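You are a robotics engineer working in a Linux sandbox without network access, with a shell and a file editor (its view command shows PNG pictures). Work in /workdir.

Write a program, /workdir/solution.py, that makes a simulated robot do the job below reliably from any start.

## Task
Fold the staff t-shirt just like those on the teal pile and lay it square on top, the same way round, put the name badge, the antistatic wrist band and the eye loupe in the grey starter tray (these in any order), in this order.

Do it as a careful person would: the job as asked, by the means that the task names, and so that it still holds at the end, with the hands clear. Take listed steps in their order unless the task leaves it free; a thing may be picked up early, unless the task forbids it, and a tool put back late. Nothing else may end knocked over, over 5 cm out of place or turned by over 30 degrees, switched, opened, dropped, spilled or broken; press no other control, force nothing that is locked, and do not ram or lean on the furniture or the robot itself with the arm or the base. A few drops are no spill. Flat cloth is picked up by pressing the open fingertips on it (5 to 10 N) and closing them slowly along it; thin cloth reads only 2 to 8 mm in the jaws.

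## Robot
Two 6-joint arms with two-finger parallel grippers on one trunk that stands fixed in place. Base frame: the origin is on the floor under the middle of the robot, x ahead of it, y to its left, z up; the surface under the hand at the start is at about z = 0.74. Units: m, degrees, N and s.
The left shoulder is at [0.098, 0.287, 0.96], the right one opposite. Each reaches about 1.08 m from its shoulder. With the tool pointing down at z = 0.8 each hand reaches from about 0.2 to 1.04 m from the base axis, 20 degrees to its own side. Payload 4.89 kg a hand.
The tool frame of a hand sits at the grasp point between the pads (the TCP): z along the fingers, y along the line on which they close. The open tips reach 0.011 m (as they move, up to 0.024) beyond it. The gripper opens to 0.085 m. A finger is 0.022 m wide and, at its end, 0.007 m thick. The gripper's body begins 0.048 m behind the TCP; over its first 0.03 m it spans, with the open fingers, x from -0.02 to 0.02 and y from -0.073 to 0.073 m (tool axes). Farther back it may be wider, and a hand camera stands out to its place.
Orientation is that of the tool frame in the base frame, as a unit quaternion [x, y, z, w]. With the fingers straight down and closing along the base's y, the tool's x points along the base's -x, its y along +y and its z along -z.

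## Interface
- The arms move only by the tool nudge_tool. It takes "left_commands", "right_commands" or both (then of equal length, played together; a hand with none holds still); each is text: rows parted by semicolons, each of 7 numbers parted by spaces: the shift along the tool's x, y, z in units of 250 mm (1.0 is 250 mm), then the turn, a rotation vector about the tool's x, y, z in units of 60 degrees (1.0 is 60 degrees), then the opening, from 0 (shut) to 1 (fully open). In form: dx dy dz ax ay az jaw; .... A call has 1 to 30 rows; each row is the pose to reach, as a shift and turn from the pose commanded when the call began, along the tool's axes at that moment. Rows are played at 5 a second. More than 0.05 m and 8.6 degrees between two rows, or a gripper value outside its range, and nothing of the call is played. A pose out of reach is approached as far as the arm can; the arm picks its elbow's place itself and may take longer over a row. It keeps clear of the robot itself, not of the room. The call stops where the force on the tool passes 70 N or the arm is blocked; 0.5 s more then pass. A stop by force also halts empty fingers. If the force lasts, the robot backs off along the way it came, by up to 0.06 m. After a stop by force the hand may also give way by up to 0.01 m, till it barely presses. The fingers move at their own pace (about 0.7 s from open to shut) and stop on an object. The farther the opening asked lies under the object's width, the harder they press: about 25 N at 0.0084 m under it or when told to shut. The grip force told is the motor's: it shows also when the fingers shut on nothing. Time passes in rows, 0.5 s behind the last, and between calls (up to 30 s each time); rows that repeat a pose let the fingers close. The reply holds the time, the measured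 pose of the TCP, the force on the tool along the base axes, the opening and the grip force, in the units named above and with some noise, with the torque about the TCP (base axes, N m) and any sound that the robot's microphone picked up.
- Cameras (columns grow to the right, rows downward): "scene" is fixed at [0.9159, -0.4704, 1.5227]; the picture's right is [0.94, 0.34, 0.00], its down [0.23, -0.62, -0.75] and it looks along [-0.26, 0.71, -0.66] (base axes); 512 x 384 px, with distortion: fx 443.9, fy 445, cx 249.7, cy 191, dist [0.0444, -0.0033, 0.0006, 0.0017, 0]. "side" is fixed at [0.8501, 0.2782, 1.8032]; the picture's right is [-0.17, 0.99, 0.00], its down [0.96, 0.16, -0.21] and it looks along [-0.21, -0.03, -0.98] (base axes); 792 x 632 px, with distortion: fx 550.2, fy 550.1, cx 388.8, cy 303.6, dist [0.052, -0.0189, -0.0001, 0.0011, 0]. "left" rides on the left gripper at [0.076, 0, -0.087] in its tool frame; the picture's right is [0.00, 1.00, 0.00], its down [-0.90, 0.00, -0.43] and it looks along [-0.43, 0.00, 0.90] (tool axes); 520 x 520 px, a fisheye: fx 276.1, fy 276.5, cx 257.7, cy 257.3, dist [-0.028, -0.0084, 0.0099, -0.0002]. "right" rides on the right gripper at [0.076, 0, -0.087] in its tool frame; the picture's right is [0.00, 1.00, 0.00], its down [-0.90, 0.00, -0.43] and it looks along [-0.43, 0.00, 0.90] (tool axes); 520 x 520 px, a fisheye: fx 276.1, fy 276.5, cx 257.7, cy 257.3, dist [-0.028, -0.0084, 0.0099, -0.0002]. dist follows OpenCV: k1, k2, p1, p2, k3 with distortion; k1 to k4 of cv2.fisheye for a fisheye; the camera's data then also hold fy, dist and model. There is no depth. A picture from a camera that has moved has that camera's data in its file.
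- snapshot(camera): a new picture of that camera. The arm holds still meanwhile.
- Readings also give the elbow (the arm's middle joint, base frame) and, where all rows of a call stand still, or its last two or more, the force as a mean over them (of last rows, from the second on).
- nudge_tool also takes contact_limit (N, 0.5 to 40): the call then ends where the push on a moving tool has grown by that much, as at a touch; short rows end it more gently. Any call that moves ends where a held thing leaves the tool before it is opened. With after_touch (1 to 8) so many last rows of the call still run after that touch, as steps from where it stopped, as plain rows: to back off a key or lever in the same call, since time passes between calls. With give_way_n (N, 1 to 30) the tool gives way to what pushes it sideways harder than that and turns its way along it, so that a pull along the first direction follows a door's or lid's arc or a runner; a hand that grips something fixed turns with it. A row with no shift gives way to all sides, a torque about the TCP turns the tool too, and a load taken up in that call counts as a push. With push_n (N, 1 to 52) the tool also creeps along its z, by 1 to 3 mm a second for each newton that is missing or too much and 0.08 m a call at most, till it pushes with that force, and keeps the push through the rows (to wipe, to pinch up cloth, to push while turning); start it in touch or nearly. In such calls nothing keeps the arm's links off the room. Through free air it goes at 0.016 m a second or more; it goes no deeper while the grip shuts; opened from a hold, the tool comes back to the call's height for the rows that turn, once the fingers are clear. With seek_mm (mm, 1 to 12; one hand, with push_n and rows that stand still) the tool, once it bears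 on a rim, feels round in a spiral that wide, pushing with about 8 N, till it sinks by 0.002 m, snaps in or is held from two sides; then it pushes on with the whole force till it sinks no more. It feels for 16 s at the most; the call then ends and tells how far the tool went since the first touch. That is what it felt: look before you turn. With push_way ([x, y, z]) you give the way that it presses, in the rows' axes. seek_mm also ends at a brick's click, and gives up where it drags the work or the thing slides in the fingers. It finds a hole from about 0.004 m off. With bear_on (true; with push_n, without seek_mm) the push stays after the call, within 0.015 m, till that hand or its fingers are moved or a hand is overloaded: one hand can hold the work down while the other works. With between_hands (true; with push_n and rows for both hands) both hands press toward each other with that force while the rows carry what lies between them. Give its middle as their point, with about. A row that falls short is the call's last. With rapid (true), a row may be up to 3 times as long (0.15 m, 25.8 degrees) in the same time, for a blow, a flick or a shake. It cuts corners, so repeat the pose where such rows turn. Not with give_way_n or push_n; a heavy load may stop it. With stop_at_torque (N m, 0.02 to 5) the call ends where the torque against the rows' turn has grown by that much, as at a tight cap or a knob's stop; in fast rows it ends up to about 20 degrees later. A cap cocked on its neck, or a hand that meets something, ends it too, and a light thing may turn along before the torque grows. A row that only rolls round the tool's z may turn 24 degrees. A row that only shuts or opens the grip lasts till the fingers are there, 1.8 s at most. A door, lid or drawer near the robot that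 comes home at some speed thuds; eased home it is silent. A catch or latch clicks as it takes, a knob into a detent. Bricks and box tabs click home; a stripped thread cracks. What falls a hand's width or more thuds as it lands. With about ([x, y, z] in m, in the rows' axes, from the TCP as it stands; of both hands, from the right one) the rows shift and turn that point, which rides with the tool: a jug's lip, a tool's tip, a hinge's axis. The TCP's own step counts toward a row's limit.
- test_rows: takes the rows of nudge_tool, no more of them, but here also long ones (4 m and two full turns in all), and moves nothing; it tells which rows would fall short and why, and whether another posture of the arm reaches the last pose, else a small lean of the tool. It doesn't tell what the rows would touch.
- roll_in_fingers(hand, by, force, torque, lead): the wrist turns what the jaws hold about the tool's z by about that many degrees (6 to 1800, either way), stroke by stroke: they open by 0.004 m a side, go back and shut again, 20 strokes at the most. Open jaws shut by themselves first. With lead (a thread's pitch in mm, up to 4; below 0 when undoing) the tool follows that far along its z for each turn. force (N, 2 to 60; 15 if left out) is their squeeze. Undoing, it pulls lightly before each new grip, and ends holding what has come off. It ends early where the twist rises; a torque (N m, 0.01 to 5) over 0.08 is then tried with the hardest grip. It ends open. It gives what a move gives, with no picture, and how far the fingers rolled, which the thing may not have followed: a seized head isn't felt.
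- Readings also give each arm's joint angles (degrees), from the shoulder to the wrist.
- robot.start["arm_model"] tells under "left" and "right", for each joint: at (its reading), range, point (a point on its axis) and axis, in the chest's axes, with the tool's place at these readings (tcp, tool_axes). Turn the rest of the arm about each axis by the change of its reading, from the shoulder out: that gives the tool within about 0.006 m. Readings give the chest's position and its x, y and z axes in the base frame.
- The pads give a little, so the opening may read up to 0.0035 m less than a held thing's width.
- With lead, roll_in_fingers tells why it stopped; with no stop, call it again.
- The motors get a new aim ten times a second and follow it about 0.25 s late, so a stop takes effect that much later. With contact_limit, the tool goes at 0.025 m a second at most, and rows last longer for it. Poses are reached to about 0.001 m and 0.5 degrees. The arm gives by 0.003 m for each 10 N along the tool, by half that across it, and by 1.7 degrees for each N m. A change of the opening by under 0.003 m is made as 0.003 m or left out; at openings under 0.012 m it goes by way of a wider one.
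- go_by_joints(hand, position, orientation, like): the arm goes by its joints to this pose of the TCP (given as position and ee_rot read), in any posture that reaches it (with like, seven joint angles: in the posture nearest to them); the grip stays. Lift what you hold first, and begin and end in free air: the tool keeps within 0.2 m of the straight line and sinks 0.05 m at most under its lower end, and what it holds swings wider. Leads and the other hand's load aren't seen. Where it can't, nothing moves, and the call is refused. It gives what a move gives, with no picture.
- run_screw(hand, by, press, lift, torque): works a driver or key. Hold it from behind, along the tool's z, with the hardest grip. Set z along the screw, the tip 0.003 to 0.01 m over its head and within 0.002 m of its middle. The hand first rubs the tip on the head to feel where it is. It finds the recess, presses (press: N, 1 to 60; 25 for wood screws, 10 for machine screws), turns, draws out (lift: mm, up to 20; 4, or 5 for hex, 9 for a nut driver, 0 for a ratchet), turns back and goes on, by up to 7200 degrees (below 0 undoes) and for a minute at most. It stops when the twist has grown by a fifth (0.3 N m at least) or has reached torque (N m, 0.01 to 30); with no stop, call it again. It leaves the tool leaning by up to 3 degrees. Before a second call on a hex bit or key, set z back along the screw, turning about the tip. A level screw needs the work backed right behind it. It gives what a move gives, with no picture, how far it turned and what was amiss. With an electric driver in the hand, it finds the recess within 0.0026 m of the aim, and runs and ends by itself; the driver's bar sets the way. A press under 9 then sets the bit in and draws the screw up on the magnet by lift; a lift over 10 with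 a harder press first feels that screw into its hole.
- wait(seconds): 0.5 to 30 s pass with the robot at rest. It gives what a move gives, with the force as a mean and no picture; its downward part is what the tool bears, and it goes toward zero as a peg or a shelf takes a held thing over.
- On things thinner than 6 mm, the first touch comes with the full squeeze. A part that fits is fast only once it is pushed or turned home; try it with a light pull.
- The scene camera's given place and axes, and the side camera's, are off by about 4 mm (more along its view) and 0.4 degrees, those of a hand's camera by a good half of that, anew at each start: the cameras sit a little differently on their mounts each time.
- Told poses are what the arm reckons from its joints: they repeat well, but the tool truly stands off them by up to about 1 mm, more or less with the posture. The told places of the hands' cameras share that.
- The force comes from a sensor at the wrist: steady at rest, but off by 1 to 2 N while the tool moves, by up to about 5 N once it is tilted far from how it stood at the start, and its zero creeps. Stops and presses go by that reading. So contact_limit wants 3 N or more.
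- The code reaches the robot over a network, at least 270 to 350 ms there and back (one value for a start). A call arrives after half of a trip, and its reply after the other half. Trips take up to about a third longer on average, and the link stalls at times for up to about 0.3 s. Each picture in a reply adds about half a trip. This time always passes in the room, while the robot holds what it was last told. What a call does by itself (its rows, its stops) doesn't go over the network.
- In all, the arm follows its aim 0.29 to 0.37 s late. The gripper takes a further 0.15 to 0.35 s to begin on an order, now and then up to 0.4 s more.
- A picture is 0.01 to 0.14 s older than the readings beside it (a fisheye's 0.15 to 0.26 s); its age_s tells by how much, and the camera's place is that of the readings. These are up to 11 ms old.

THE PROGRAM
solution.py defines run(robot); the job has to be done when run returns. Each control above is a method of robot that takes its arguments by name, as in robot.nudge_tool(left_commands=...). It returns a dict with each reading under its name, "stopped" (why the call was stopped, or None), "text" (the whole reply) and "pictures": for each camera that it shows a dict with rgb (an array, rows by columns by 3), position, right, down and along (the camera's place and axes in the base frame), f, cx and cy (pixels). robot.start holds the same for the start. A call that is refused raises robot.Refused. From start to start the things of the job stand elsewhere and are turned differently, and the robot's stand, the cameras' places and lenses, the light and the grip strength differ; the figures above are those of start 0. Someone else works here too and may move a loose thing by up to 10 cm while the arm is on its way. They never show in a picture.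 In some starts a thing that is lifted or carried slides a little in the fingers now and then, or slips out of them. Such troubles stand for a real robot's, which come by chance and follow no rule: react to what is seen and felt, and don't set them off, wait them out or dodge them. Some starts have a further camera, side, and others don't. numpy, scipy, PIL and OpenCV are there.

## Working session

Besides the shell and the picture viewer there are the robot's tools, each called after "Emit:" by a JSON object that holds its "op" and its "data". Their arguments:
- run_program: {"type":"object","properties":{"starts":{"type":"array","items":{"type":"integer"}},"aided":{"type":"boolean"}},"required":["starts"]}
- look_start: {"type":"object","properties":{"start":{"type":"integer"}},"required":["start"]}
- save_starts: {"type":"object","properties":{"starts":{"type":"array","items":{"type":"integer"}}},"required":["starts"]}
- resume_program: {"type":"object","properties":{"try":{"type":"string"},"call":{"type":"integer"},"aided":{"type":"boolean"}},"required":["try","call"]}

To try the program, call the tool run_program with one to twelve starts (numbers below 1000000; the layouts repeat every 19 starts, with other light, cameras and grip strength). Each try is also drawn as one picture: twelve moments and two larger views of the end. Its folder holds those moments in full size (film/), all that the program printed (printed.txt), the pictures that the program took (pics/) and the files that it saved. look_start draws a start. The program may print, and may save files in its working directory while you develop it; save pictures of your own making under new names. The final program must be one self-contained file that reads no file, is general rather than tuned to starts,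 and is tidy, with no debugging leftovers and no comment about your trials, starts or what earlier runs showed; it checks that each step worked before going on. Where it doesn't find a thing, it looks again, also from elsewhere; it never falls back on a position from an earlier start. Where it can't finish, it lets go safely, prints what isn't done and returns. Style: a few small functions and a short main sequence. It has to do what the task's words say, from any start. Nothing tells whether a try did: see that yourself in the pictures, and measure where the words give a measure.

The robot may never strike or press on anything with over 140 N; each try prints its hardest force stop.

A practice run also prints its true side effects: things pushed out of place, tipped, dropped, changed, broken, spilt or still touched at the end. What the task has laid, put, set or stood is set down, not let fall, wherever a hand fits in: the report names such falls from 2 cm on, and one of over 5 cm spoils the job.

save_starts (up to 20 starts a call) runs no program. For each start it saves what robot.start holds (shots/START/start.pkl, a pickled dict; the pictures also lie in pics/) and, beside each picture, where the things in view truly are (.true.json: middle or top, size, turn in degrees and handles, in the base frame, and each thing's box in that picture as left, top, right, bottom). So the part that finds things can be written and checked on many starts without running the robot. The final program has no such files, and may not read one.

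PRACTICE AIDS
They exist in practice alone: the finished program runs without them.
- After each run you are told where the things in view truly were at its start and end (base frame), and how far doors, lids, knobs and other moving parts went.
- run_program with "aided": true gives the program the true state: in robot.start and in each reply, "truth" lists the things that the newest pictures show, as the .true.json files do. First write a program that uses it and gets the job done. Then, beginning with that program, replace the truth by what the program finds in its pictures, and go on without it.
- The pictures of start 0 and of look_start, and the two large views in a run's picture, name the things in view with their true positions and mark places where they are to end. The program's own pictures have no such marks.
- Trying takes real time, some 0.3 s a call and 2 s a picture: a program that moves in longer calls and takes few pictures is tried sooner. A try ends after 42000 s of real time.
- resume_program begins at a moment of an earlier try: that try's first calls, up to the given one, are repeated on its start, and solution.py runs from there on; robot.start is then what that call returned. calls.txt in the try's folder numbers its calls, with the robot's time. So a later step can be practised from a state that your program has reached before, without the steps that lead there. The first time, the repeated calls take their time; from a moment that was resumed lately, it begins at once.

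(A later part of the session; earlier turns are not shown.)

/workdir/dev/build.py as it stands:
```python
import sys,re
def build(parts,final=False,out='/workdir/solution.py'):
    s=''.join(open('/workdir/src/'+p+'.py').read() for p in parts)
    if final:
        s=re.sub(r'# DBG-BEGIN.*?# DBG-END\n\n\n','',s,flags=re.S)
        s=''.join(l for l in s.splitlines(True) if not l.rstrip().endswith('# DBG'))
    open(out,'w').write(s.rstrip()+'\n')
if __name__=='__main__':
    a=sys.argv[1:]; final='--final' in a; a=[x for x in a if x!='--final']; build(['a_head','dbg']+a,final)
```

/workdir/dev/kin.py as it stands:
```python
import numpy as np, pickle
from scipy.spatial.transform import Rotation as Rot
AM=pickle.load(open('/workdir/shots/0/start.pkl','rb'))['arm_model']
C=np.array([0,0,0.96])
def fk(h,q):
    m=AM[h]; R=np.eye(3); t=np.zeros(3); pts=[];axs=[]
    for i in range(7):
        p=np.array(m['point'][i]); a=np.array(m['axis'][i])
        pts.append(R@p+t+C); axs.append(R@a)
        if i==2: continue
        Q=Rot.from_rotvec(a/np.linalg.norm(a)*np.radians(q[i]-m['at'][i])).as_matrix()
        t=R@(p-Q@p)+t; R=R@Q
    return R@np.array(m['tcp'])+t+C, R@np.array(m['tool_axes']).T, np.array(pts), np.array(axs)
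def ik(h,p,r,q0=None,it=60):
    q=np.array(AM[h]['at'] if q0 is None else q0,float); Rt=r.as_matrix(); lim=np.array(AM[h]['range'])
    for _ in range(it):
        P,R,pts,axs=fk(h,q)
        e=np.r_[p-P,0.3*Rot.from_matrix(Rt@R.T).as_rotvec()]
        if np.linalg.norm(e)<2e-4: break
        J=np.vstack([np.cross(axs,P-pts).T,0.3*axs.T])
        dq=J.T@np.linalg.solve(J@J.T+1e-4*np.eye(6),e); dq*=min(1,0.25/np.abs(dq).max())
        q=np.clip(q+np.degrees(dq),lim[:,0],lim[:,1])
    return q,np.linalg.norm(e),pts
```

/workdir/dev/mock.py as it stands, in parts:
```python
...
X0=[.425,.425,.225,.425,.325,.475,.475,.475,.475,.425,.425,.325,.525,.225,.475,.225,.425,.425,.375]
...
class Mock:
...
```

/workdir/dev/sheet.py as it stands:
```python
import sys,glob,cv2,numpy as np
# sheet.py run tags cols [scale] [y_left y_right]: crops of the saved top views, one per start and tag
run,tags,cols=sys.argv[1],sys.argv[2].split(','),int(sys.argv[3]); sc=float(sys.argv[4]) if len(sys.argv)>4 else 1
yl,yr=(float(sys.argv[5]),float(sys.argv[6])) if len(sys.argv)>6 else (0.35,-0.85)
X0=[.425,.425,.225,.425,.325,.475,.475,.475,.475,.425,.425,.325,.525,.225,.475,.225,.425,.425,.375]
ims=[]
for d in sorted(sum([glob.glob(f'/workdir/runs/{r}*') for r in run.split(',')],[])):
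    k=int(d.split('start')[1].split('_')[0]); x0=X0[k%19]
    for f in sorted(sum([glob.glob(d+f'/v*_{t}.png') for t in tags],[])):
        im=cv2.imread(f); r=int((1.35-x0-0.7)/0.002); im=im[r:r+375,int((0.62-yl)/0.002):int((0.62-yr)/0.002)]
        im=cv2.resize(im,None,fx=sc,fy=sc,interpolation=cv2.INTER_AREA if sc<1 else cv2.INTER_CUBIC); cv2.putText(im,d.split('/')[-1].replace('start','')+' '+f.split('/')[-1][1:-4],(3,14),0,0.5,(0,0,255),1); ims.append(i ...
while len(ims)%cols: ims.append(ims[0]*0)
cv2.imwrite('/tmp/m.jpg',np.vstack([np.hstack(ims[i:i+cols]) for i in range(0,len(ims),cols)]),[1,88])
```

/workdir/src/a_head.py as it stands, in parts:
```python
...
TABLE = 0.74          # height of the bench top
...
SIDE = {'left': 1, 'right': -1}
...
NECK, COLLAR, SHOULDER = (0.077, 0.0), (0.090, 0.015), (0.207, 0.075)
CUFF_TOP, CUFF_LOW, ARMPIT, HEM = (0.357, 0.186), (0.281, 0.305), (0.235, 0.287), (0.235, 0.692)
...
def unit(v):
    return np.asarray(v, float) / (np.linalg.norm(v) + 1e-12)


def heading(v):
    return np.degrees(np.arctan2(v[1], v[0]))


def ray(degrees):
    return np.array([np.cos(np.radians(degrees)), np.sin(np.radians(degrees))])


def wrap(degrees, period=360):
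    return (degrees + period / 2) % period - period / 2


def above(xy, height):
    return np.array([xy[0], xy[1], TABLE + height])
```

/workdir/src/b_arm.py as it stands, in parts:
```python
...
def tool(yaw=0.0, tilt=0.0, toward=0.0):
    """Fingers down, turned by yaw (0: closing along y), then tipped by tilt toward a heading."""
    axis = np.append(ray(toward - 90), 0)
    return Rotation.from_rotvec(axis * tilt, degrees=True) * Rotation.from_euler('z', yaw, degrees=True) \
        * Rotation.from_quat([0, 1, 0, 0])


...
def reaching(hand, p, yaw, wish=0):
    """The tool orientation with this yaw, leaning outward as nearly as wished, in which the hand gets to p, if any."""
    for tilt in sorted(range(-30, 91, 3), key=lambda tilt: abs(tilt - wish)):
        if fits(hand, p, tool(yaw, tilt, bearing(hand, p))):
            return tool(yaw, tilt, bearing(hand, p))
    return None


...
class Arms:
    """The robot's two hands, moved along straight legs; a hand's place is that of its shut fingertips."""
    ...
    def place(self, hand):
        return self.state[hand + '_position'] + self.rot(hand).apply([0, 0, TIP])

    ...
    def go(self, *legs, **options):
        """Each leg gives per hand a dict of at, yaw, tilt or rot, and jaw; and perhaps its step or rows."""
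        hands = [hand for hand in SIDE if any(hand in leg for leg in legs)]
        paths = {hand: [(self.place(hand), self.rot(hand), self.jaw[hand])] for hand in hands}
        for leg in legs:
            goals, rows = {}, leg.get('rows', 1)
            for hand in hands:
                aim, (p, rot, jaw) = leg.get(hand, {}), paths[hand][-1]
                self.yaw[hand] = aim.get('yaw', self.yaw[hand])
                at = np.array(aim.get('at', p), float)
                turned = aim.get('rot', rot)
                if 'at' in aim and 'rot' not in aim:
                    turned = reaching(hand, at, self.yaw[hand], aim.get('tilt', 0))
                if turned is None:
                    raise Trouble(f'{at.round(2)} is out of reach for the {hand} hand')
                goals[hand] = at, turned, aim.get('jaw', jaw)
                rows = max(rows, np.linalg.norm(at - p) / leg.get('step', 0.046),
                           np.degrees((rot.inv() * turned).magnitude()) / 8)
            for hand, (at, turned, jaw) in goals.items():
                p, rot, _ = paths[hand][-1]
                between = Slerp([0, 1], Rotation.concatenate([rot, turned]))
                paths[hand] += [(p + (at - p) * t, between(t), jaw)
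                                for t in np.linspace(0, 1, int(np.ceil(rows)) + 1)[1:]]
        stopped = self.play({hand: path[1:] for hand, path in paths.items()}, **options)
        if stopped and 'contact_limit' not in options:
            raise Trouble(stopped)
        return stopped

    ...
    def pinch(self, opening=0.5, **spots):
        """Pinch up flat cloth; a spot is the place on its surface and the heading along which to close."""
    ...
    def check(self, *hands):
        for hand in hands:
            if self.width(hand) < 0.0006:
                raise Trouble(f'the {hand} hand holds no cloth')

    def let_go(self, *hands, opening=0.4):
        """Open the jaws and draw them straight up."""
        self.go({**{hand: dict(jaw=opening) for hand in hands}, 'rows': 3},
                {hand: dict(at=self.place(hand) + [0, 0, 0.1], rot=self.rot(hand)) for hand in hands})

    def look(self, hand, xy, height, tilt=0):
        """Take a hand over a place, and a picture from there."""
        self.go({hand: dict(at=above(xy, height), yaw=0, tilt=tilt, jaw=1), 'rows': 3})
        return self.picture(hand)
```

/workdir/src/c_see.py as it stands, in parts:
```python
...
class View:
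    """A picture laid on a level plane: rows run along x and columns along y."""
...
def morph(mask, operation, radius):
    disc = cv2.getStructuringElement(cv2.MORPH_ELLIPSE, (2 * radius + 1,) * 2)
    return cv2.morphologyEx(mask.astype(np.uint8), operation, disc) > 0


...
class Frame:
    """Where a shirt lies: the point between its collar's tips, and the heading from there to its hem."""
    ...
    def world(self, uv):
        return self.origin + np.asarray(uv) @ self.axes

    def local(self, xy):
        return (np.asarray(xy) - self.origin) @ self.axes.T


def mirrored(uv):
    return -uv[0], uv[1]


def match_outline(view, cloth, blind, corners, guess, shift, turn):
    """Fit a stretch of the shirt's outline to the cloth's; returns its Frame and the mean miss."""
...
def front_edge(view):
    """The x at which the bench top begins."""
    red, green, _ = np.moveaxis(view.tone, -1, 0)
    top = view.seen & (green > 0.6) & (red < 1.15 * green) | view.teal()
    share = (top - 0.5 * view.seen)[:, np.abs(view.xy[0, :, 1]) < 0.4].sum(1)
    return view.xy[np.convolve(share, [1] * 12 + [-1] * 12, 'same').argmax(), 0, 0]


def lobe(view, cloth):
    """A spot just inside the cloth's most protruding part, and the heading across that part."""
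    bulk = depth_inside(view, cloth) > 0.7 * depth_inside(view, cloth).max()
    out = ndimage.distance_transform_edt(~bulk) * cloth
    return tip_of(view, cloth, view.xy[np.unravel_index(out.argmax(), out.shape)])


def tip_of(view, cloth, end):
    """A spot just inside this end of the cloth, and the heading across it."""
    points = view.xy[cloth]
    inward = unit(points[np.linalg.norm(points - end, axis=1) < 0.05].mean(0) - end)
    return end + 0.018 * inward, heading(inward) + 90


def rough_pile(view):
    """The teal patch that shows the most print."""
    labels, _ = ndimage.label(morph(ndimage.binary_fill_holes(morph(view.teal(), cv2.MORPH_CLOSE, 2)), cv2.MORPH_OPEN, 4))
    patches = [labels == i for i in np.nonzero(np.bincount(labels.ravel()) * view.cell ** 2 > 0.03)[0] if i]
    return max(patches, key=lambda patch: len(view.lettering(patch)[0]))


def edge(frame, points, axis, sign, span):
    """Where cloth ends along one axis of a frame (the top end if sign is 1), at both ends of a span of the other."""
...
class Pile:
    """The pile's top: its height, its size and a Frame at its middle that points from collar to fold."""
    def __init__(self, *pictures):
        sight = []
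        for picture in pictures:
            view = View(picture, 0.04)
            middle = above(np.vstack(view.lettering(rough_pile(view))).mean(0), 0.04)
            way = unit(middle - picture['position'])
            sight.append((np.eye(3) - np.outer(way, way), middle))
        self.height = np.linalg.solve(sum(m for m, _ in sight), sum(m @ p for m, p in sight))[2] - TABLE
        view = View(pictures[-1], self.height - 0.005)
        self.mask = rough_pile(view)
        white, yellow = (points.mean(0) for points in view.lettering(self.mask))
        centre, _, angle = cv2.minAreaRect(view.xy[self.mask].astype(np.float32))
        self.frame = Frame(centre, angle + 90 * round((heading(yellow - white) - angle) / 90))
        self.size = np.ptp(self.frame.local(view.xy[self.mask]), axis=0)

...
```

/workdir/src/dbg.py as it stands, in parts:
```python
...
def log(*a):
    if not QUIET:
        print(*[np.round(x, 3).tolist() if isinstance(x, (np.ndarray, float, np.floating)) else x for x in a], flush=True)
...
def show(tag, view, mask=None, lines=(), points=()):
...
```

```bash
cd /workdir; cat > src/x3.py <<'E'
import os
START = int(os.getcwd().split('start')[-1]) if 'start' in os.getcwd() else 0
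V = START // 19
TWO = V % 2 == 1


def truth(arms, name='staff'):
    return next((t for t in arms.robot.start['truth'] if name in t['name']), None)


def stretch(arms, most):
    """Move the hands apart until the cloth between them is taut; returns their distance."""
    left, right = arms.place('left'), arms.place('right')
    goal = left + unit(right - left) * most
    arms.go({'right': dict(at=goal, rot=arms.rot('right'))}, contact_limit=3.5)
    return np.linalg.norm(arms.place('left') - arms.place('right'))


def survey(arms, xy, height=0.46):
    arms.go({'left': dict(at=[0.45, 0.3, 1.08], yaw=0), 'right': dict(at=above(xy, height), yaw=0, tilt=9, jaw=1)}, {'rows': 2})
    return arms.picture('right')


def slide_pile(arms, pile, goal):
    way = unit(goal - pile.frame.origin)
    rot = tool(90, 15, heading(way))
    start, end = pile.frame.origin - way * (pile.size[0] / 2 + 0.04), goal - way * (pile.size[0] / 2 + 0.014)
    arms.go({'right': dict(at=above(start, 0.14), yaw=90, rot=rot, jaw=1)}, {'right': dict(at=above(start, -0.003), rot=rot), 'step': 0.03},
            {'right': dict(at=above(end, -0.003), rot=rot), 'step': 0.015})
    arms.go({'right': dict(at=above(end - way * 0.03, 0), rot=rot)}, {'right': dict(at=above(end - way * 0.03, 0.14), rot=rot)})


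def s_lay(arms, frame, width, length, height):
    """Hang the doubled shirt from its side and lay it into this frame, its other side folded under."""
    left, right = arms.place('left'), arms.place('right')
    span = np.linalg.norm(left - right)
    turn = wrap(frame.down - heading(left - right))
    yaws = dict(arms.yaw)

    def pose(middle, z, t=1):
        way = ray(heading(left - right) + turn * t)
        return {hand: dict(at=above(middle + SIDE[hand] * way * span / 2, z), yaw=yaws[hand] + turn * t) for hand in SIDE}

    def over(u, z):
        return pose(frame.world((u, length / 2 - 0.012 - span / 2)), height + z)
    here = (left + right)[:2] / 2
    back = ray(heading(left - right) - 90)
    rise = here + back * arms.pull
    top = frame.world((-width / 2 + 0.27, length / 2 - 0.012 - span / 2))
    legs = [{**pose(rise, 0.25, 0), 'step': 0.03}, pose(rise, 0.53 + height, 0)] + [pose(rise + (top - rise) * t, 0.53 + height, t) for t in (0.33, 0.67, 1)]
    arms.go(*legs, {'rows': 5})
    arms.check('left', 'right')
    arms.picture('scene')
    arms.go({**over(-width / 2, width + 0.005), 'step': 0.025}, {**over(width / 2 - 0.012, 0.016), 'step': 0.025})
    arms.check('left', 'right')
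    arms.let_go('left', 'right')


def main(robot):
    arms = Arms(robot)
    x0 = front_edge(View(arms.look('right', (0.55, -0.18), 0.5, 12), 0))
    first = arms.look('right', (x0 + 0.2, -0.18), 0.52, 12)
    view = View(first, 0.01)
    hidden = morph(rough_pile(view), cv2.MORPH_DILATE, 5)
    cloth = view.cloth(hidden)
    spot, across = lobe(view, cloth)
    pile = Pile(first, arms.look('right', view.xy[hidden].mean(0) + [0.02, 0], 0.36, 0))
    home = pile.frame.origin
    pickle.dump((x0, pile.__dict__ | {'frame': (pile.frame.origin, pile.frame.down)}, hidden), open('bench.pkl', 'wb'))
    log('V', V, 'x0', x0)
    limit = min(0.225, truth(arms, 'tray')['top'][1] - 0.12)
    hem = min(limit, home[1] + 0.14 + 0.72)
    near = max(x0 + 0.055, 0.38)
    if hem - 0.66 < home[1] + 0.18:
        hem = min(hem, home[1] + 0.10 + 0.64)
        near = max(x0 + 0.085, 0.38)
    arms.pinch(right=(above(spot, 0.008), across))
    x = min(x0 + 0.25, 0.66)
    arms.go({'right': dict(at=[x - 0.05, -0.15, 1.1], yaw=30), 'left': dict(at=[0.45, 0.3, 1.08])}, {'right': dict(at=[x, 0.03, 1.53], tilt=72)}, {'rows': 3})
    arms.check('right')
    arms.go({'right': dict(at=[x, -0.42, 1.12], yaw=10, tilt=21), 'left': dict(at=[x - 0.02, 0.08, 1.02], yaw=0, jaw=1)})
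    view = View(arms.picture('left'))
    cloth = view.cloth()
    points = view.xy[cloth]
    spot, across = tip_of(view, cloth, points[points[:, 1].argmax()])
    show('trail', view, cloth, points=[spot])
    arms.yaw['left'] = -60
    arms.pinch(left=(above(spot, 0.004), across))
    x = np.clip(x0 + 0.47, 0.77, 0.9)
    arms.go({'left': dict(at=arms.place('left') + [0, 0, 0.25])},
            {'left': dict(at=[x, 0.2, 1.23], yaw=-70, tilt=45), 'right': dict(at=[x, -0.54, 1.23], yaw=40, tilt=45)}, {'rows': 3})
    arms.check('left', 'right')
    arms.go({'left': dict(at=[x, 0.2, 1.14], tilt=45), 'right': dict(at=[x, -0.54, 1.14], tilt=45)},
            {'left': dict(at=[x - 0.39, 0.2, 0.79]), 'right': dict(at=[x - 0.39, -0.53, 0.81])})
    arms.let_go('right')
    view = View(arms.look('right', (x - 0.17, -0.25), 0.42, 6))
    cloth = view.cloth(hidden)
    part = [mirrored(SHOULDER), mirrored(COLLAR), mirrored(NECK), (0, 0.02), NECK, COLLAR, SHOULDER, CUFF_TOP, CUFF_LOW, ARMPIT, (0.235, 0.35)]
    shirt, miss = match_outline(view, cloth, hidden | ~view.seen, part, Frame((x - 0.09, -0.41), 136), 0.12, 24)
    spot = shirt.world((0.138, 0.056))
    show('diagonal', view, cloth, [shirt.world(part)], [spot])
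    arms.yaw['right'] = 90
    arms.pinch(right=(above(spot, 0.004), shirt.down + 90))
    x = min(near + 0.5, 1.03)
    arms.go({'left': dict(at=[x - 0.3, hem, 1.1], yaw=-90), 'right': dict(at=[x - 0.15, hem - 0.55, 1.05], yaw=90)},
            {'left': dict(at=[x - 0.1, hem - 0.01, 1.33], tilt=60), 'right': dict(at=[x - 0.1, hem - 0.59, 1.26], tilt=60)})
    span = stretch(arms, 0.66)
    arms.check('left', 'right')
    y = hem - 0.005 - np.sqrt((span - 0.025) ** 2 - 0.07 ** 2)

    def both(x, z, tilt):
        return {'left': dict(at=[x, hem - 0.005, z + 0.07], tilt=tilt), 'right': dict(at=[x, y, max(z, TABLE + 0.012 + pile.ground((x, y)))], tilt=tilt)}
    arms.go(both(x, 1.25, 75), {'rows': 3}, both(x - 0.02, 1.2, 75), {**both(near + 0.22, 0.98, 45), 'step': 0.035}, {**both(near, 0.755, 30), 'step': 0.03},
            {'left': dict(at=[near + 0.08, hem - 0.01, 0.755], tilt=0), 'step': 0.02})
    shoulder = arms.place('right')[:2]
    arms.let_go('left', 'right')

    view = View(survey(arms, (x0 + 0.22, -0.2)))
    cloth = view.cloth(hidden)
    part = [COLLAR, SHOULDER, CUFF_TOP, CUFF_LOW, ARMPIT, HEM, (-0.05, HEM[1])]
    shirt, miss = match_outline(view, cloth, hidden | ~view.seen, part, Frame((near + 0.14, hem - 0.69), 90), 0.07, 12)
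    crease = edge(shirt, view.xy[cloth], 0, -1, (0.14, 0.66))
    end = edge(shirt, view.xy[cloth], 1, 1, (-0.12, 0.1))
    log('span', span, 'flat', shirt.down, miss, 'crease', crease, 'end', end, 'shoulder', shirt.local(shoulder))
    corner = shirt.world((crease[1] + 0.014, end[0] - 0.016))
    goal = shirt.world((crease[0] + 0.014, 0.064))
    show('flat', view, cloth, [shirt.world(part)], [corner, goal, shoulder])
    ground = max(0, pile.ground(goal) - 0.008)
    if TWO:
        spots = {'left': corner, 'right': shirt.world((0.08, end[1] - 0.016))}
        arms.yaw.update(left=0, right=0)
        arms.pinch(**{hand: (above(p, 0.006), shirt.down) for hand, p in spots.items()})
    else:
        spots = {'right': corner}
        arms.yaw.update(right=90)
        arms.pinch(right=(above(corner, 0.006), shirt.down + 90))
    shift = goal - corner
    arms.go({**{hand: dict(at=above(p + shift / 2, 0.3)) for hand, p in spots.items()}, 'step': 0.035},
            {**{hand: dict(at=above(p + shift, 0.025 + ground)) for hand, p in spots.items()}, 'step': 0.03})
    arms.check(*spots)
    arms.let_go(*spots)

    view = View(survey(arms, (x0 + 0.22, -0.3)), 0.008)
    cloth = view.cloth(hidden)
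    crease = edge(shirt, view.xy[cloth], 0, -1, (0.14, 0.33))
    end = edge(shirt, view.xy[cloth], 1, 1, (crease[1] + 0.015, crease[1] + 0.07))
    fold = shirt.world((crease[1] + 0.014, end[0] - 0.016))
    show('double', view, cloth, [], [fold, goal])
    log('double', crease, end)
    arms.yaw.update(left=-90, right=-90)
    arms.pinch(left=(above(fold, 0.012), shirt.down + 90), right=(above(goal, 0.012 + ground), shirt.down + 90))
    arms.pull = 0.2
    park = Frame((near + 0.14, limit - 0.18), 90)
    s_lay(arms, park, 0.283, 0.365, 0)

    picture = survey(arms, (near + 0.14, park.origin[1] - 0.05), 0.4)
    view = View(picture, 0.012)
    cloth = view.cloth(hidden)
    low, high = (edge(park, view.xy[cloth], 0, sign, (-0.12, 0.16)) for sign in (-1, 1))
    end = edge(park, view.xy[cloth], 1, 1, (low[1] + 0.02, high[1] - 0.02))
    top = edge(park, view.xy[cloth], 1, -1, (high[0] - 0.04, high[0] - 0.012))
    log('parked', low, high, end, top)
    spots = {'left': park.world((high[1] - 0.014, end[1] - 0.016)), 'right': park.world((high[0] - 0.014, top[1] + 0.018))}
    box = np.array([[1, 1], [1, -1], [-1, -1], [-1, 1], [1, 1]]) / 2
    show('parked', view, cloth, [park.world(box * [0.283, 0.365])], list(spots.values()))

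    for shift in np.arange(0, 0.3, 0.01):
        if reaching('left', above(pile.frame.world((-0.145, 0.165)) + [0, shift - 0.02], 0.33), 0):
            break
    log('shift', shift, 'room', park.origin[1] - 0.19 - home[1] - 0.14)
    slide_pile(arms, pile, home + [0, shift])
    view = View(arms.look('right', home + [0.02, shift], 0.36), pile.height - 0.005)
    pile.locate(view, view.xy[..., 1] > home[1] + shift + 0.16)
    log('pile', pile.frame.origin - home, pile.frame.down, pile.size)
    show('pushed', view, pile.mask)
    arms.yaw.update(left=-90, right=-90)
    arms.pinch(**{hand: (above(p, 0.012), 0) for hand, p in spots.items()})
    arms.pull = -0.2
    s_lay(arms, Frame(pile.frame.world((0, -0.004)), pile.frame.down), 0.283, 0.365, pile.height)
    view = View(survey(arms, pile.frame.origin - [0.02, 0], 0.38), pile.height + 0.01)
    show('laid', view, None, [pile.frame.world(box * pile.size)])
    slide_pile(arms, pile, home)
    view = View(arms.look('right', home + [0.02, 0], 0.38), pile.height + 0.01)
    show('done', view, None, [Frame(home, pile.frame.down).world(box * pile.size)])
    arms.look('right', home + [0.05, 0.3], 0.15)


def run(robot):
    try:
        main(robot)
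    except Exception as e:
        import traceback
        print('FAILED', repr(e)[:200], [f.lineno for f in traceback.extract_tb(e.__traceback__)])
E
python3 - <<'E'
import re
s=open('/workdir/src/c_see.py').read()
s=s.replace('''def rough_pile(view):
    """The teal patch that shows the most print."""
    labels, _ = ndimage.label(morph(ndimage.binary_fill_holes(morph(view.teal(), cv2.MORPH_CLOSE, 2)), cv2.MORPH_OPEN, 4))''','''def rough_pile(view, without=False):
    """The teal patch that shows the most print."""
    teal = view.teal() & ~np.asarray(without)
    labels, _ = ndimage.label(morph(ndimage.binary_fill_holes(morph(teal, cv2.MORPH_CLOSE, 2)), cv2.MORPH_OPEN, 4))''')
s=s.replace('''        view = View(pictures[-1], self.height - 0.005)
        self.mask = rough_pile(view)
''','''        self.locate(View(pictures[-1], self.height - 0.005))

    def locate(self, view, without=False):
        self.mask = rough_pile(view, without)
''')
open('/workdir/src/c_see.py','w').write(s)
s=open('/workdir/src/b_arm.py').read()
s=s.replace("leg.get('step', 0.046)","leg.get('step', 0.044)")
open('/workdir/src/b_arm.py','w').write(s)
E
cat > dev/m1.py <<'E'
import sys,os; sys.path.insert(0,'/workdir'); import solution as S, numpy as np, cam
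from mock import Mock,X0
os.makedirs('/tmp/mock',exist_ok=True); os.chdir('/tmp/mock'); S.QUIET=True; S.show=lambda *a,**k:None; S.log=lambda *a:print('    ',*a) if a[0]=='shift' else None
PY={2:-.6,13:-.6,15:-.607,17:-.584,18:-.537}
for k in map(int,sys.argv[1:]):
    S.TWO=k//19%2==1; k%=19
    m=Mock(k); x0=m.x0; own=[t for t in m.start['truth'] if 'staff' in t['name']][0]['own_corners']
    S.front_edge=lambda v:x0
    S.lobe=lambda v,c:(np.array(own[2][:2]),145)
    S.tip_of=lambda v,c,e:(np.array([min(x0+0.25,0.66),0.0]),10)
    S.match_outline=lambda v,c,b,p,g,s,t:(g,0)
    S.View.cloth=lambda s,w=None:np.ones(s.seen.shape,bool)
    S.rough_pile=lambda v:np.linalg.norm(v.xy-[x0+.23,-.63],axis=-1)<.1
    S.stretch=lambda a,most:most-0.012
    def init(s,*p): s.height=0.038; s.frame=S.Frame((x0+.222,PY.get(k,-.635)),181); s.size=np.array([.279,.35]); s.mask=None
    S.Pile.__init__=init
    def locate(s,v,w): s.frame=S.Frame((x0+.222,v.xy[w][:,1].min()-0.16),181)
    S.Pile.locate=locate
    ends=iter([.692,.37,.18,-.145])
    S.edge=lambda f,p,ax,sg,span:np.array([1,1])*(0.143*sg if ax==0 else next(ends))
    print('== start',k,x0); S.run(m); print('time',round(m.t),'calls',m.n)
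E
python3 dev/build.py b_arm c_see x3; cd dev; python3 m1.py 0 2 12 8 22 31
```

```text
== start 0 0.425
     shift 0.22 room 0.261
time 186 calls 66
== start 2 0.225
     shift 0.12 room 0.27999999999999997
  !! call 53 {'arms': 0.018} {'left': [0.28, -0.34, 1.33], 'right': [0.57, -0.35, 1.33]}
  !! call 55 {'arms': 0.018} {'left': [0.28, -0.37, 0.83], 'right': [0.57, -0.37, 0.83]}
time 183 calls 65
== start 12 0.525
     shift 0.27 room 0.35
time 188 calls 66
== start 8 0.475
     shift 0.24 room 0.261
time 186 calls 66
== start 3 0.425
     shift 0.22 room 0.35
time 190 calls 67
== start 12 0.525
     shift 0.27 room 0.35
time 191 calls 67
```

Emit:
{"op": "run_program", "data": {"starts": [0,4,12,21,22,24], "aided": true}}

```text
start 0: the program ran to its end; ended at 25 s after 9 calls; force stops 0; side effects: none; picture: runs/009_start0/film.png
truly, at the start (base frame, m): teal staff t-shirt middle [0.64, -0.113, 0.784], its own corners (two of the hem, then the upper outer ends) [[0.545, -0.114, 0.744], [0.652, -0.095, 0.742], [0.55, -0.235, 0.752], [0.575, -0.048, 0.741]], the middle of its top edge [0.748, -0.153, 0.744], 12% lying open; name badge middle [0.488, 0.315, 0.748], turned 110.0 degrees; grey starter tray inside top [0.738, 0.256, 0.744], turned -106.0 degrees; antistatic wrist band middle [0.578, 0.315, 0.749], turned -102.0 degrees; eye loupe middle [0.587, 0.391, 0.757], turned -166.0 degrees
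truly, at the end (base frame, m): teal staff t-shirt middle [0.597, -0.075, 0.779], its own corners (two of the hem, then the upper outer ends) [[0.541, -0.113, 0.742], [0.651, -0.1, 0.742], [0.488, -0.149, 0.741], [0.576, -0.048, 0.741]], the middle of its top edge [0.622, -0.142, 0.761], 14% lying open; name badge middle [0.488, 0.315, 0.748], turned 110.0 degrees; grey starter tray inside top [0.738, 0.256, 0.744], turned -106.0 degrees; antistatic wrist band middle [0.578, 0.315, 0.749], turned -102.0 degrees; eye loupe middle [0.587, 0.391, 0.757], turned -166.0 degrees
V 0 x0 0.428
FAILED Trouble('stopped in row 16 (right hand): the held thing left the tool; the commanded pose is now the measured one') [602, 491, 192]

start 4: the program ran to its end; ended at 127 s after 36 calls; force stops 0; side effects: staff tee is still touched; picture: runs/009_start4/film.png
truly, at the start (base frame, m): teal staff t-shirt middle [0.553, -0.156, 0.784], its own corners (two of the hem, then the upper outer ends) [[0.458, -0.149, 0.744], [0.566, -0.139, 0.742], [0.452, -0.27, 0.752], [0.495, -0.086, 0.741]], the middle of its top edge [0.657, -0.207, 0.744], 12% lying open; name badge middle [0.384, 0.349, 0.748], turned 157.0 degrees; grey starter tray inside top [0.649, 0.384, 0.744], turned -98.0 degrees; antistatic wrist band middle [0.465, 0.276, 0.749], turned -81.0 degrees; eye loupe middle [0.453, 0.423, 0.757], turned -40.0 degrees; grey starter tray middle [0.649, 0.384, 0.755], turned -98.0 degrees
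truly, at the end (base frame, m): teal staff t-shirt middle [0.494, -0.267, 0.751], its own corners (two of the hem, then the upper outer ends) [[0.423, -0.384, 0.805], [0.391, -0.107, 0.745], [0.843, -0.312, 0.742], [0.539, -0.276, 0.753]], the middle of its top edge [0.508, -0.466, 0.742], 44% lying open; name badge middle [0.384, 0.349, 0.748], turned 157.0 degrees; grey starter tray inside top [0.649, 0.384, 0.744], turned -98.0 degrees; antistatic wrist band middle [0.465, 0.276, 0.749], turned -81.0 degrees; eye loupe middle [0.453, 0.423, 0.757], turned -40.0 degrees; folded teal t-shirt middle [0.555, -0.634, 0.769], turned -89.0 degrees; folded teal t-shirt middle [0.561, -0.641, 0.749], turned -91.0 degrees
V 0 x0 0.326
span 0.641 flat 88.333 0.004 crease [-0.138, -0.129] end [0.704, 0.692] shoulder [-0.106, 0.08]
double [-0.163, -0.197] [0.317, 0.318]
FAILED Trouble('the left hand holds no cloth') [602, 563, 211, 216]

start 12: the program ran to its end; ended at 133 s after 36 calls; force stops 0; side effects: staff tee is still touched; picture: runs/009_start12/film.png
truly, at the start (base frame, m): teal staff t-shirt middle [0.754, -0.072, 0.784], its own corners (two of the hem, then the upper outer ends) [[0.66, -0.081, 0.744], [0.765, -0.052, 0.742], [0.676, -0.201, 0.752], [0.685, -0.012, 0.741]], the middle of its top edge [0.866, -0.103, 0.744], 12% lying open; name badge middle [0.598, 0.396, 0.748], turned 164.0 degrees; grey starter tray inside top [0.87, 0.359, 0.744], turned -91.0 degrees; antistatic wrist band middle [0.682, 0.286, 0.749], turned 95.0 degrees; eye loupe middle [0.686, 0.393, 0.757], turned 89.0 degrees
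truly, at the end (base frame, m): teal staff t-shirt middle [0.696, -0.254, 0.752], its own corners (two of the hem, then the upper outer ends) [[0.613, -0.36, 0.781], [0.546, -0.089, 0.753], [1.044, -0.278, 0.741], [0.735, -0.275, 0.747]], the middle of its top edge [0.705, -0.447, 0.742], 45% lying open; name badge middle [0.598, 0.396, 0.748], turned 164.0 degrees; grey starter tray inside top [0.87, 0.359, 0.744], turned -91.0 degrees; antistatic wrist band middle [0.682, 0.286, 0.749], turned 95.0 degrees; eye loupe middle [0.686, 0.393, 0.757], turned 89.0 degrees; folded teal t-shirt middle [0.755, -0.634, 0.769], turned -89.0 degrees; folded teal t-shirt middle [0.761, -0.641, 0.749], turned -91.0 degrees
V 0 x0 0.524
span 0.641 flat 91.333 0.004 crease [-0.157, -0.129] end [0.694, 0.689] shoulder [-0.13, 0.084]
double [-0.194, -0.19] [0.375, 0.402]
FAILED Trouble('the left hand holds no cloth') [602, 563, 211, 216]

start 21: the program ran to its end; ended at 114 s after 30 calls; force stops 0; side effects: staff tee is still touched; picture: runs/009_start21/film.png
truly, at the start (base frame, m): teal staff t-shirt middle [0.467, -0.084, 0.784], its own corners (two of the hem, then the upper outer ends) [[0.373, -0.091, 0.745], [0.478, -0.066, 0.742], [0.384, -0.211, 0.752], [0.4, -0.023, 0.741]], the middle of its top edge [0.577, -0.119, 0.744], 12% lying open; name badge middle [0.297, 0.359, 0.748], turned 175.0 degrees; grey starter tray inside top [0.562, 0.31, 0.744], turned -94.0 degrees; antistatic wrist band middle [0.375, 0.289, 0.749], turned 55.0 degrees; eye loupe middle [0.421, 0.435, 0.757], turned -71.0 degrees; grey starter tray middle [0.562, 0.31, 0.755], turned -94.0 degrees
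truly, at the end (base frame, m): teal staff t-shirt middle [0.532, -0.213, 0.749], its own corners (two of the hem, then the upper outer ends) [[0.468, 0.131, 0.756], [0.707, 0.138, 0.742], [0.83, -0.401, 0.742], [0.542, -0.343, 0.747]], the middle of its top edge [0.494, -0.504, 0.781], 70% lying open; name badge middle [0.297, 0.359, 0.748], turned 175.0 degrees; grey starter tray inside top [0.562, 0.31, 0.744], turned -94.0 degrees; antistatic wrist band middle [0.375, 0.289, 0.749], turned 55.0 degrees; eye loupe middle [0.421, 0.435, 0.757], turned -71.0 degrees; grey starter tray middle [0.562, 0.31, 0.755], turned -94.0 degrees
V 1 x0 0.244
span 0.66 flat 89.333 0.005 crease [-0.122, -0.128] end [0.702, 0.695] shoulder [-0.105, 0.067]
FAILED Trouble('the left hand holds no cloth') [602, 544, 211, 216]

start 22: the program ran to its end; ended at 180 s after 48 calls; force stops 0; side effects: staff pile was pushed out of place; picture: runs/009_start22/film.png
truly, at the start (base frame, m): teal staff t-shirt middle [0.625, -0.138, 0.784], its own corners (two of the hem, then the upper outer ends) [[0.531, -0.125, 0.744], [0.64, -0.122, 0.742], [0.518, -0.246, 0.752], [0.572, -0.064, 0.741]], the middle of its top edge [0.726, -0.195, 0.744], 12% lying open; name badge middle [0.496, 0.344, 0.748], turned 163.0 degrees; grey starter tray inside top [0.727, 0.387, 0.744], turned -95.0 degrees; antistatic wrist band middle [0.585, 0.312, 0.749], turned -86.0 degrees; eye loupe middle [0.575, 0.43, 0.757], turned -67.0 degrees
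truly, at the end (base frame, m): teal staff t-shirt middle [0.663, 0.167, 0.762], its own corners (two of the hem, then the upper outer ends) [[0.664, -0.082, 0.753], [0.664, -0.096, 0.743], [0.799, 0.231, 0.741], [0.524, 0.242, 0.741]], the middle of its top edge [0.746, 0.283, 0.762], 30% lying open; name badge middle [0.496, 0.344, 0.748], turned 163.0 degrees; grey starter tray inside top [0.727, 0.387, 0.744], turned -95.0 degrees; antistatic wrist band middle [0.585, 0.312, 0.749], turned -86.0 degrees; eye loupe middle [0.575, 0.43, 0.757], turned -67.0 degrees; folded teal t-shirt middle [0.662, -0.438, 0.749], turned -91.0 degrees; folded teal t-shirt middle [0.658, -0.426, 0.769], turned -89.0 degrees; yellow screen cloth middle [0.938, -0.684, 0.761], its own corners [[0.942, -0.575, 0.742], [0.991, -0.655, 0.747], [0.863, -0.786, 0.741], [0.894, -0.651, 0.741]], 21% lying open
V 1 x0 0.426
span 0.656 flat 86.667 0.004 crease [-0.146, -0.152] end [0.699, 0.694] shoulder [-0.121, 0.067]
double [-0.152, -0.172] [0.349, 0.353]
parked [-0.105, -0.077] [0.13, 0.177] [0.295, 0.253] [-0.136, -0.128]
shift 0.22 room 0.351
FAILED Trouble('stopped in row 3 (right hand): the held thing left the tool; the commanded pose is now the measured one') [602, 583, 442, 192]

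start 24: the program ran to its end; ended at 255 s after 68 calls; force stops 0; side effects: none; picture: runs/009_start24/film.png
truly, at the start (base frame, m): teal staff t-shirt middle [0.759, -0.101, 0.784], its own corners (two of the hem, then the upper outer ends) [[0.665, -0.112, 0.744], [0.769, -0.081, 0.742], [0.683, -0.232, 0.752], [0.688, -0.043, 0.741]], the middle of its top edge [0.871, -0.13, 0.744], 12% lying open; name badge middle [0.566, 0.398, 0.748], turned 125.0 degrees; grey starter tray inside top [0.788, 0.408, 0.744], turned -99.0 degrees; antistatic wrist band middle [0.612, 0.289, 0.749], turned 149.0 degrees; eye loupe middle [0.638, 0.405, 0.757], turned -84.0 degrees
truly, at the end (base frame, m): teal staff t-shirt middle [0.643, -0.618, 0.798], its own corners (two of the hem, then the upper outer ends) [[0.789, -0.562, 0.781], [0.741, -0.566, 0.783], [0.705, -0.591, 0.78], [0.661, -0.673, 0.822]], the middle of its top edge [0.808, -0.609, 0.79], 25% lying open; name badge middle [0.566, 0.398, 0.748], turned 125.0 degrees; grey starter tray inside top [0.788, 0.408, 0.744], turned -99.0 degrees; antistatic wrist band middle [0.612, 0.289, 0.749], turned 149.0 degrees; eye loupe middle [0.638, 0.405, 0.757], turned -84.0 degrees; folded teal t-shirt middle [0.701, -0.62, 0.769], turned -91.0 degrees; folded teal t-shirt middle [0.704, -0.633, 0.749], turned -92.0 degrees; yellow screen cloth middle [0.988, -0.684, 0.761], its own corners [[0.992, -0.575, 0.742], [1.041, -0.655, 0.747], [0.913, -0.786, 0.741], [0.944, -0.651, 0.741]], 21% lying open
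V 1 x0 0.48
span 0.657 flat 88.667 0.004 crease [-0.141, -0.147] end [0.703, 0.693] shoulder [-0.121, 0.073]
double [-0.137, -0.147] [0.326, 0.324]
parked [-0.122, -0.089] [0.126, 0.148] [0.206, 0.188] [-0.102, -0.093]
shift 0.24 room 0.349
pile [0.003, 0.226] 180.0 [0.288, 0.356]
```

```bash
cd /workdir; python3 dev/sheet.py 009 flat,double,parked,pushed,laid,done 4 0.8
```

```text
(no output)
```

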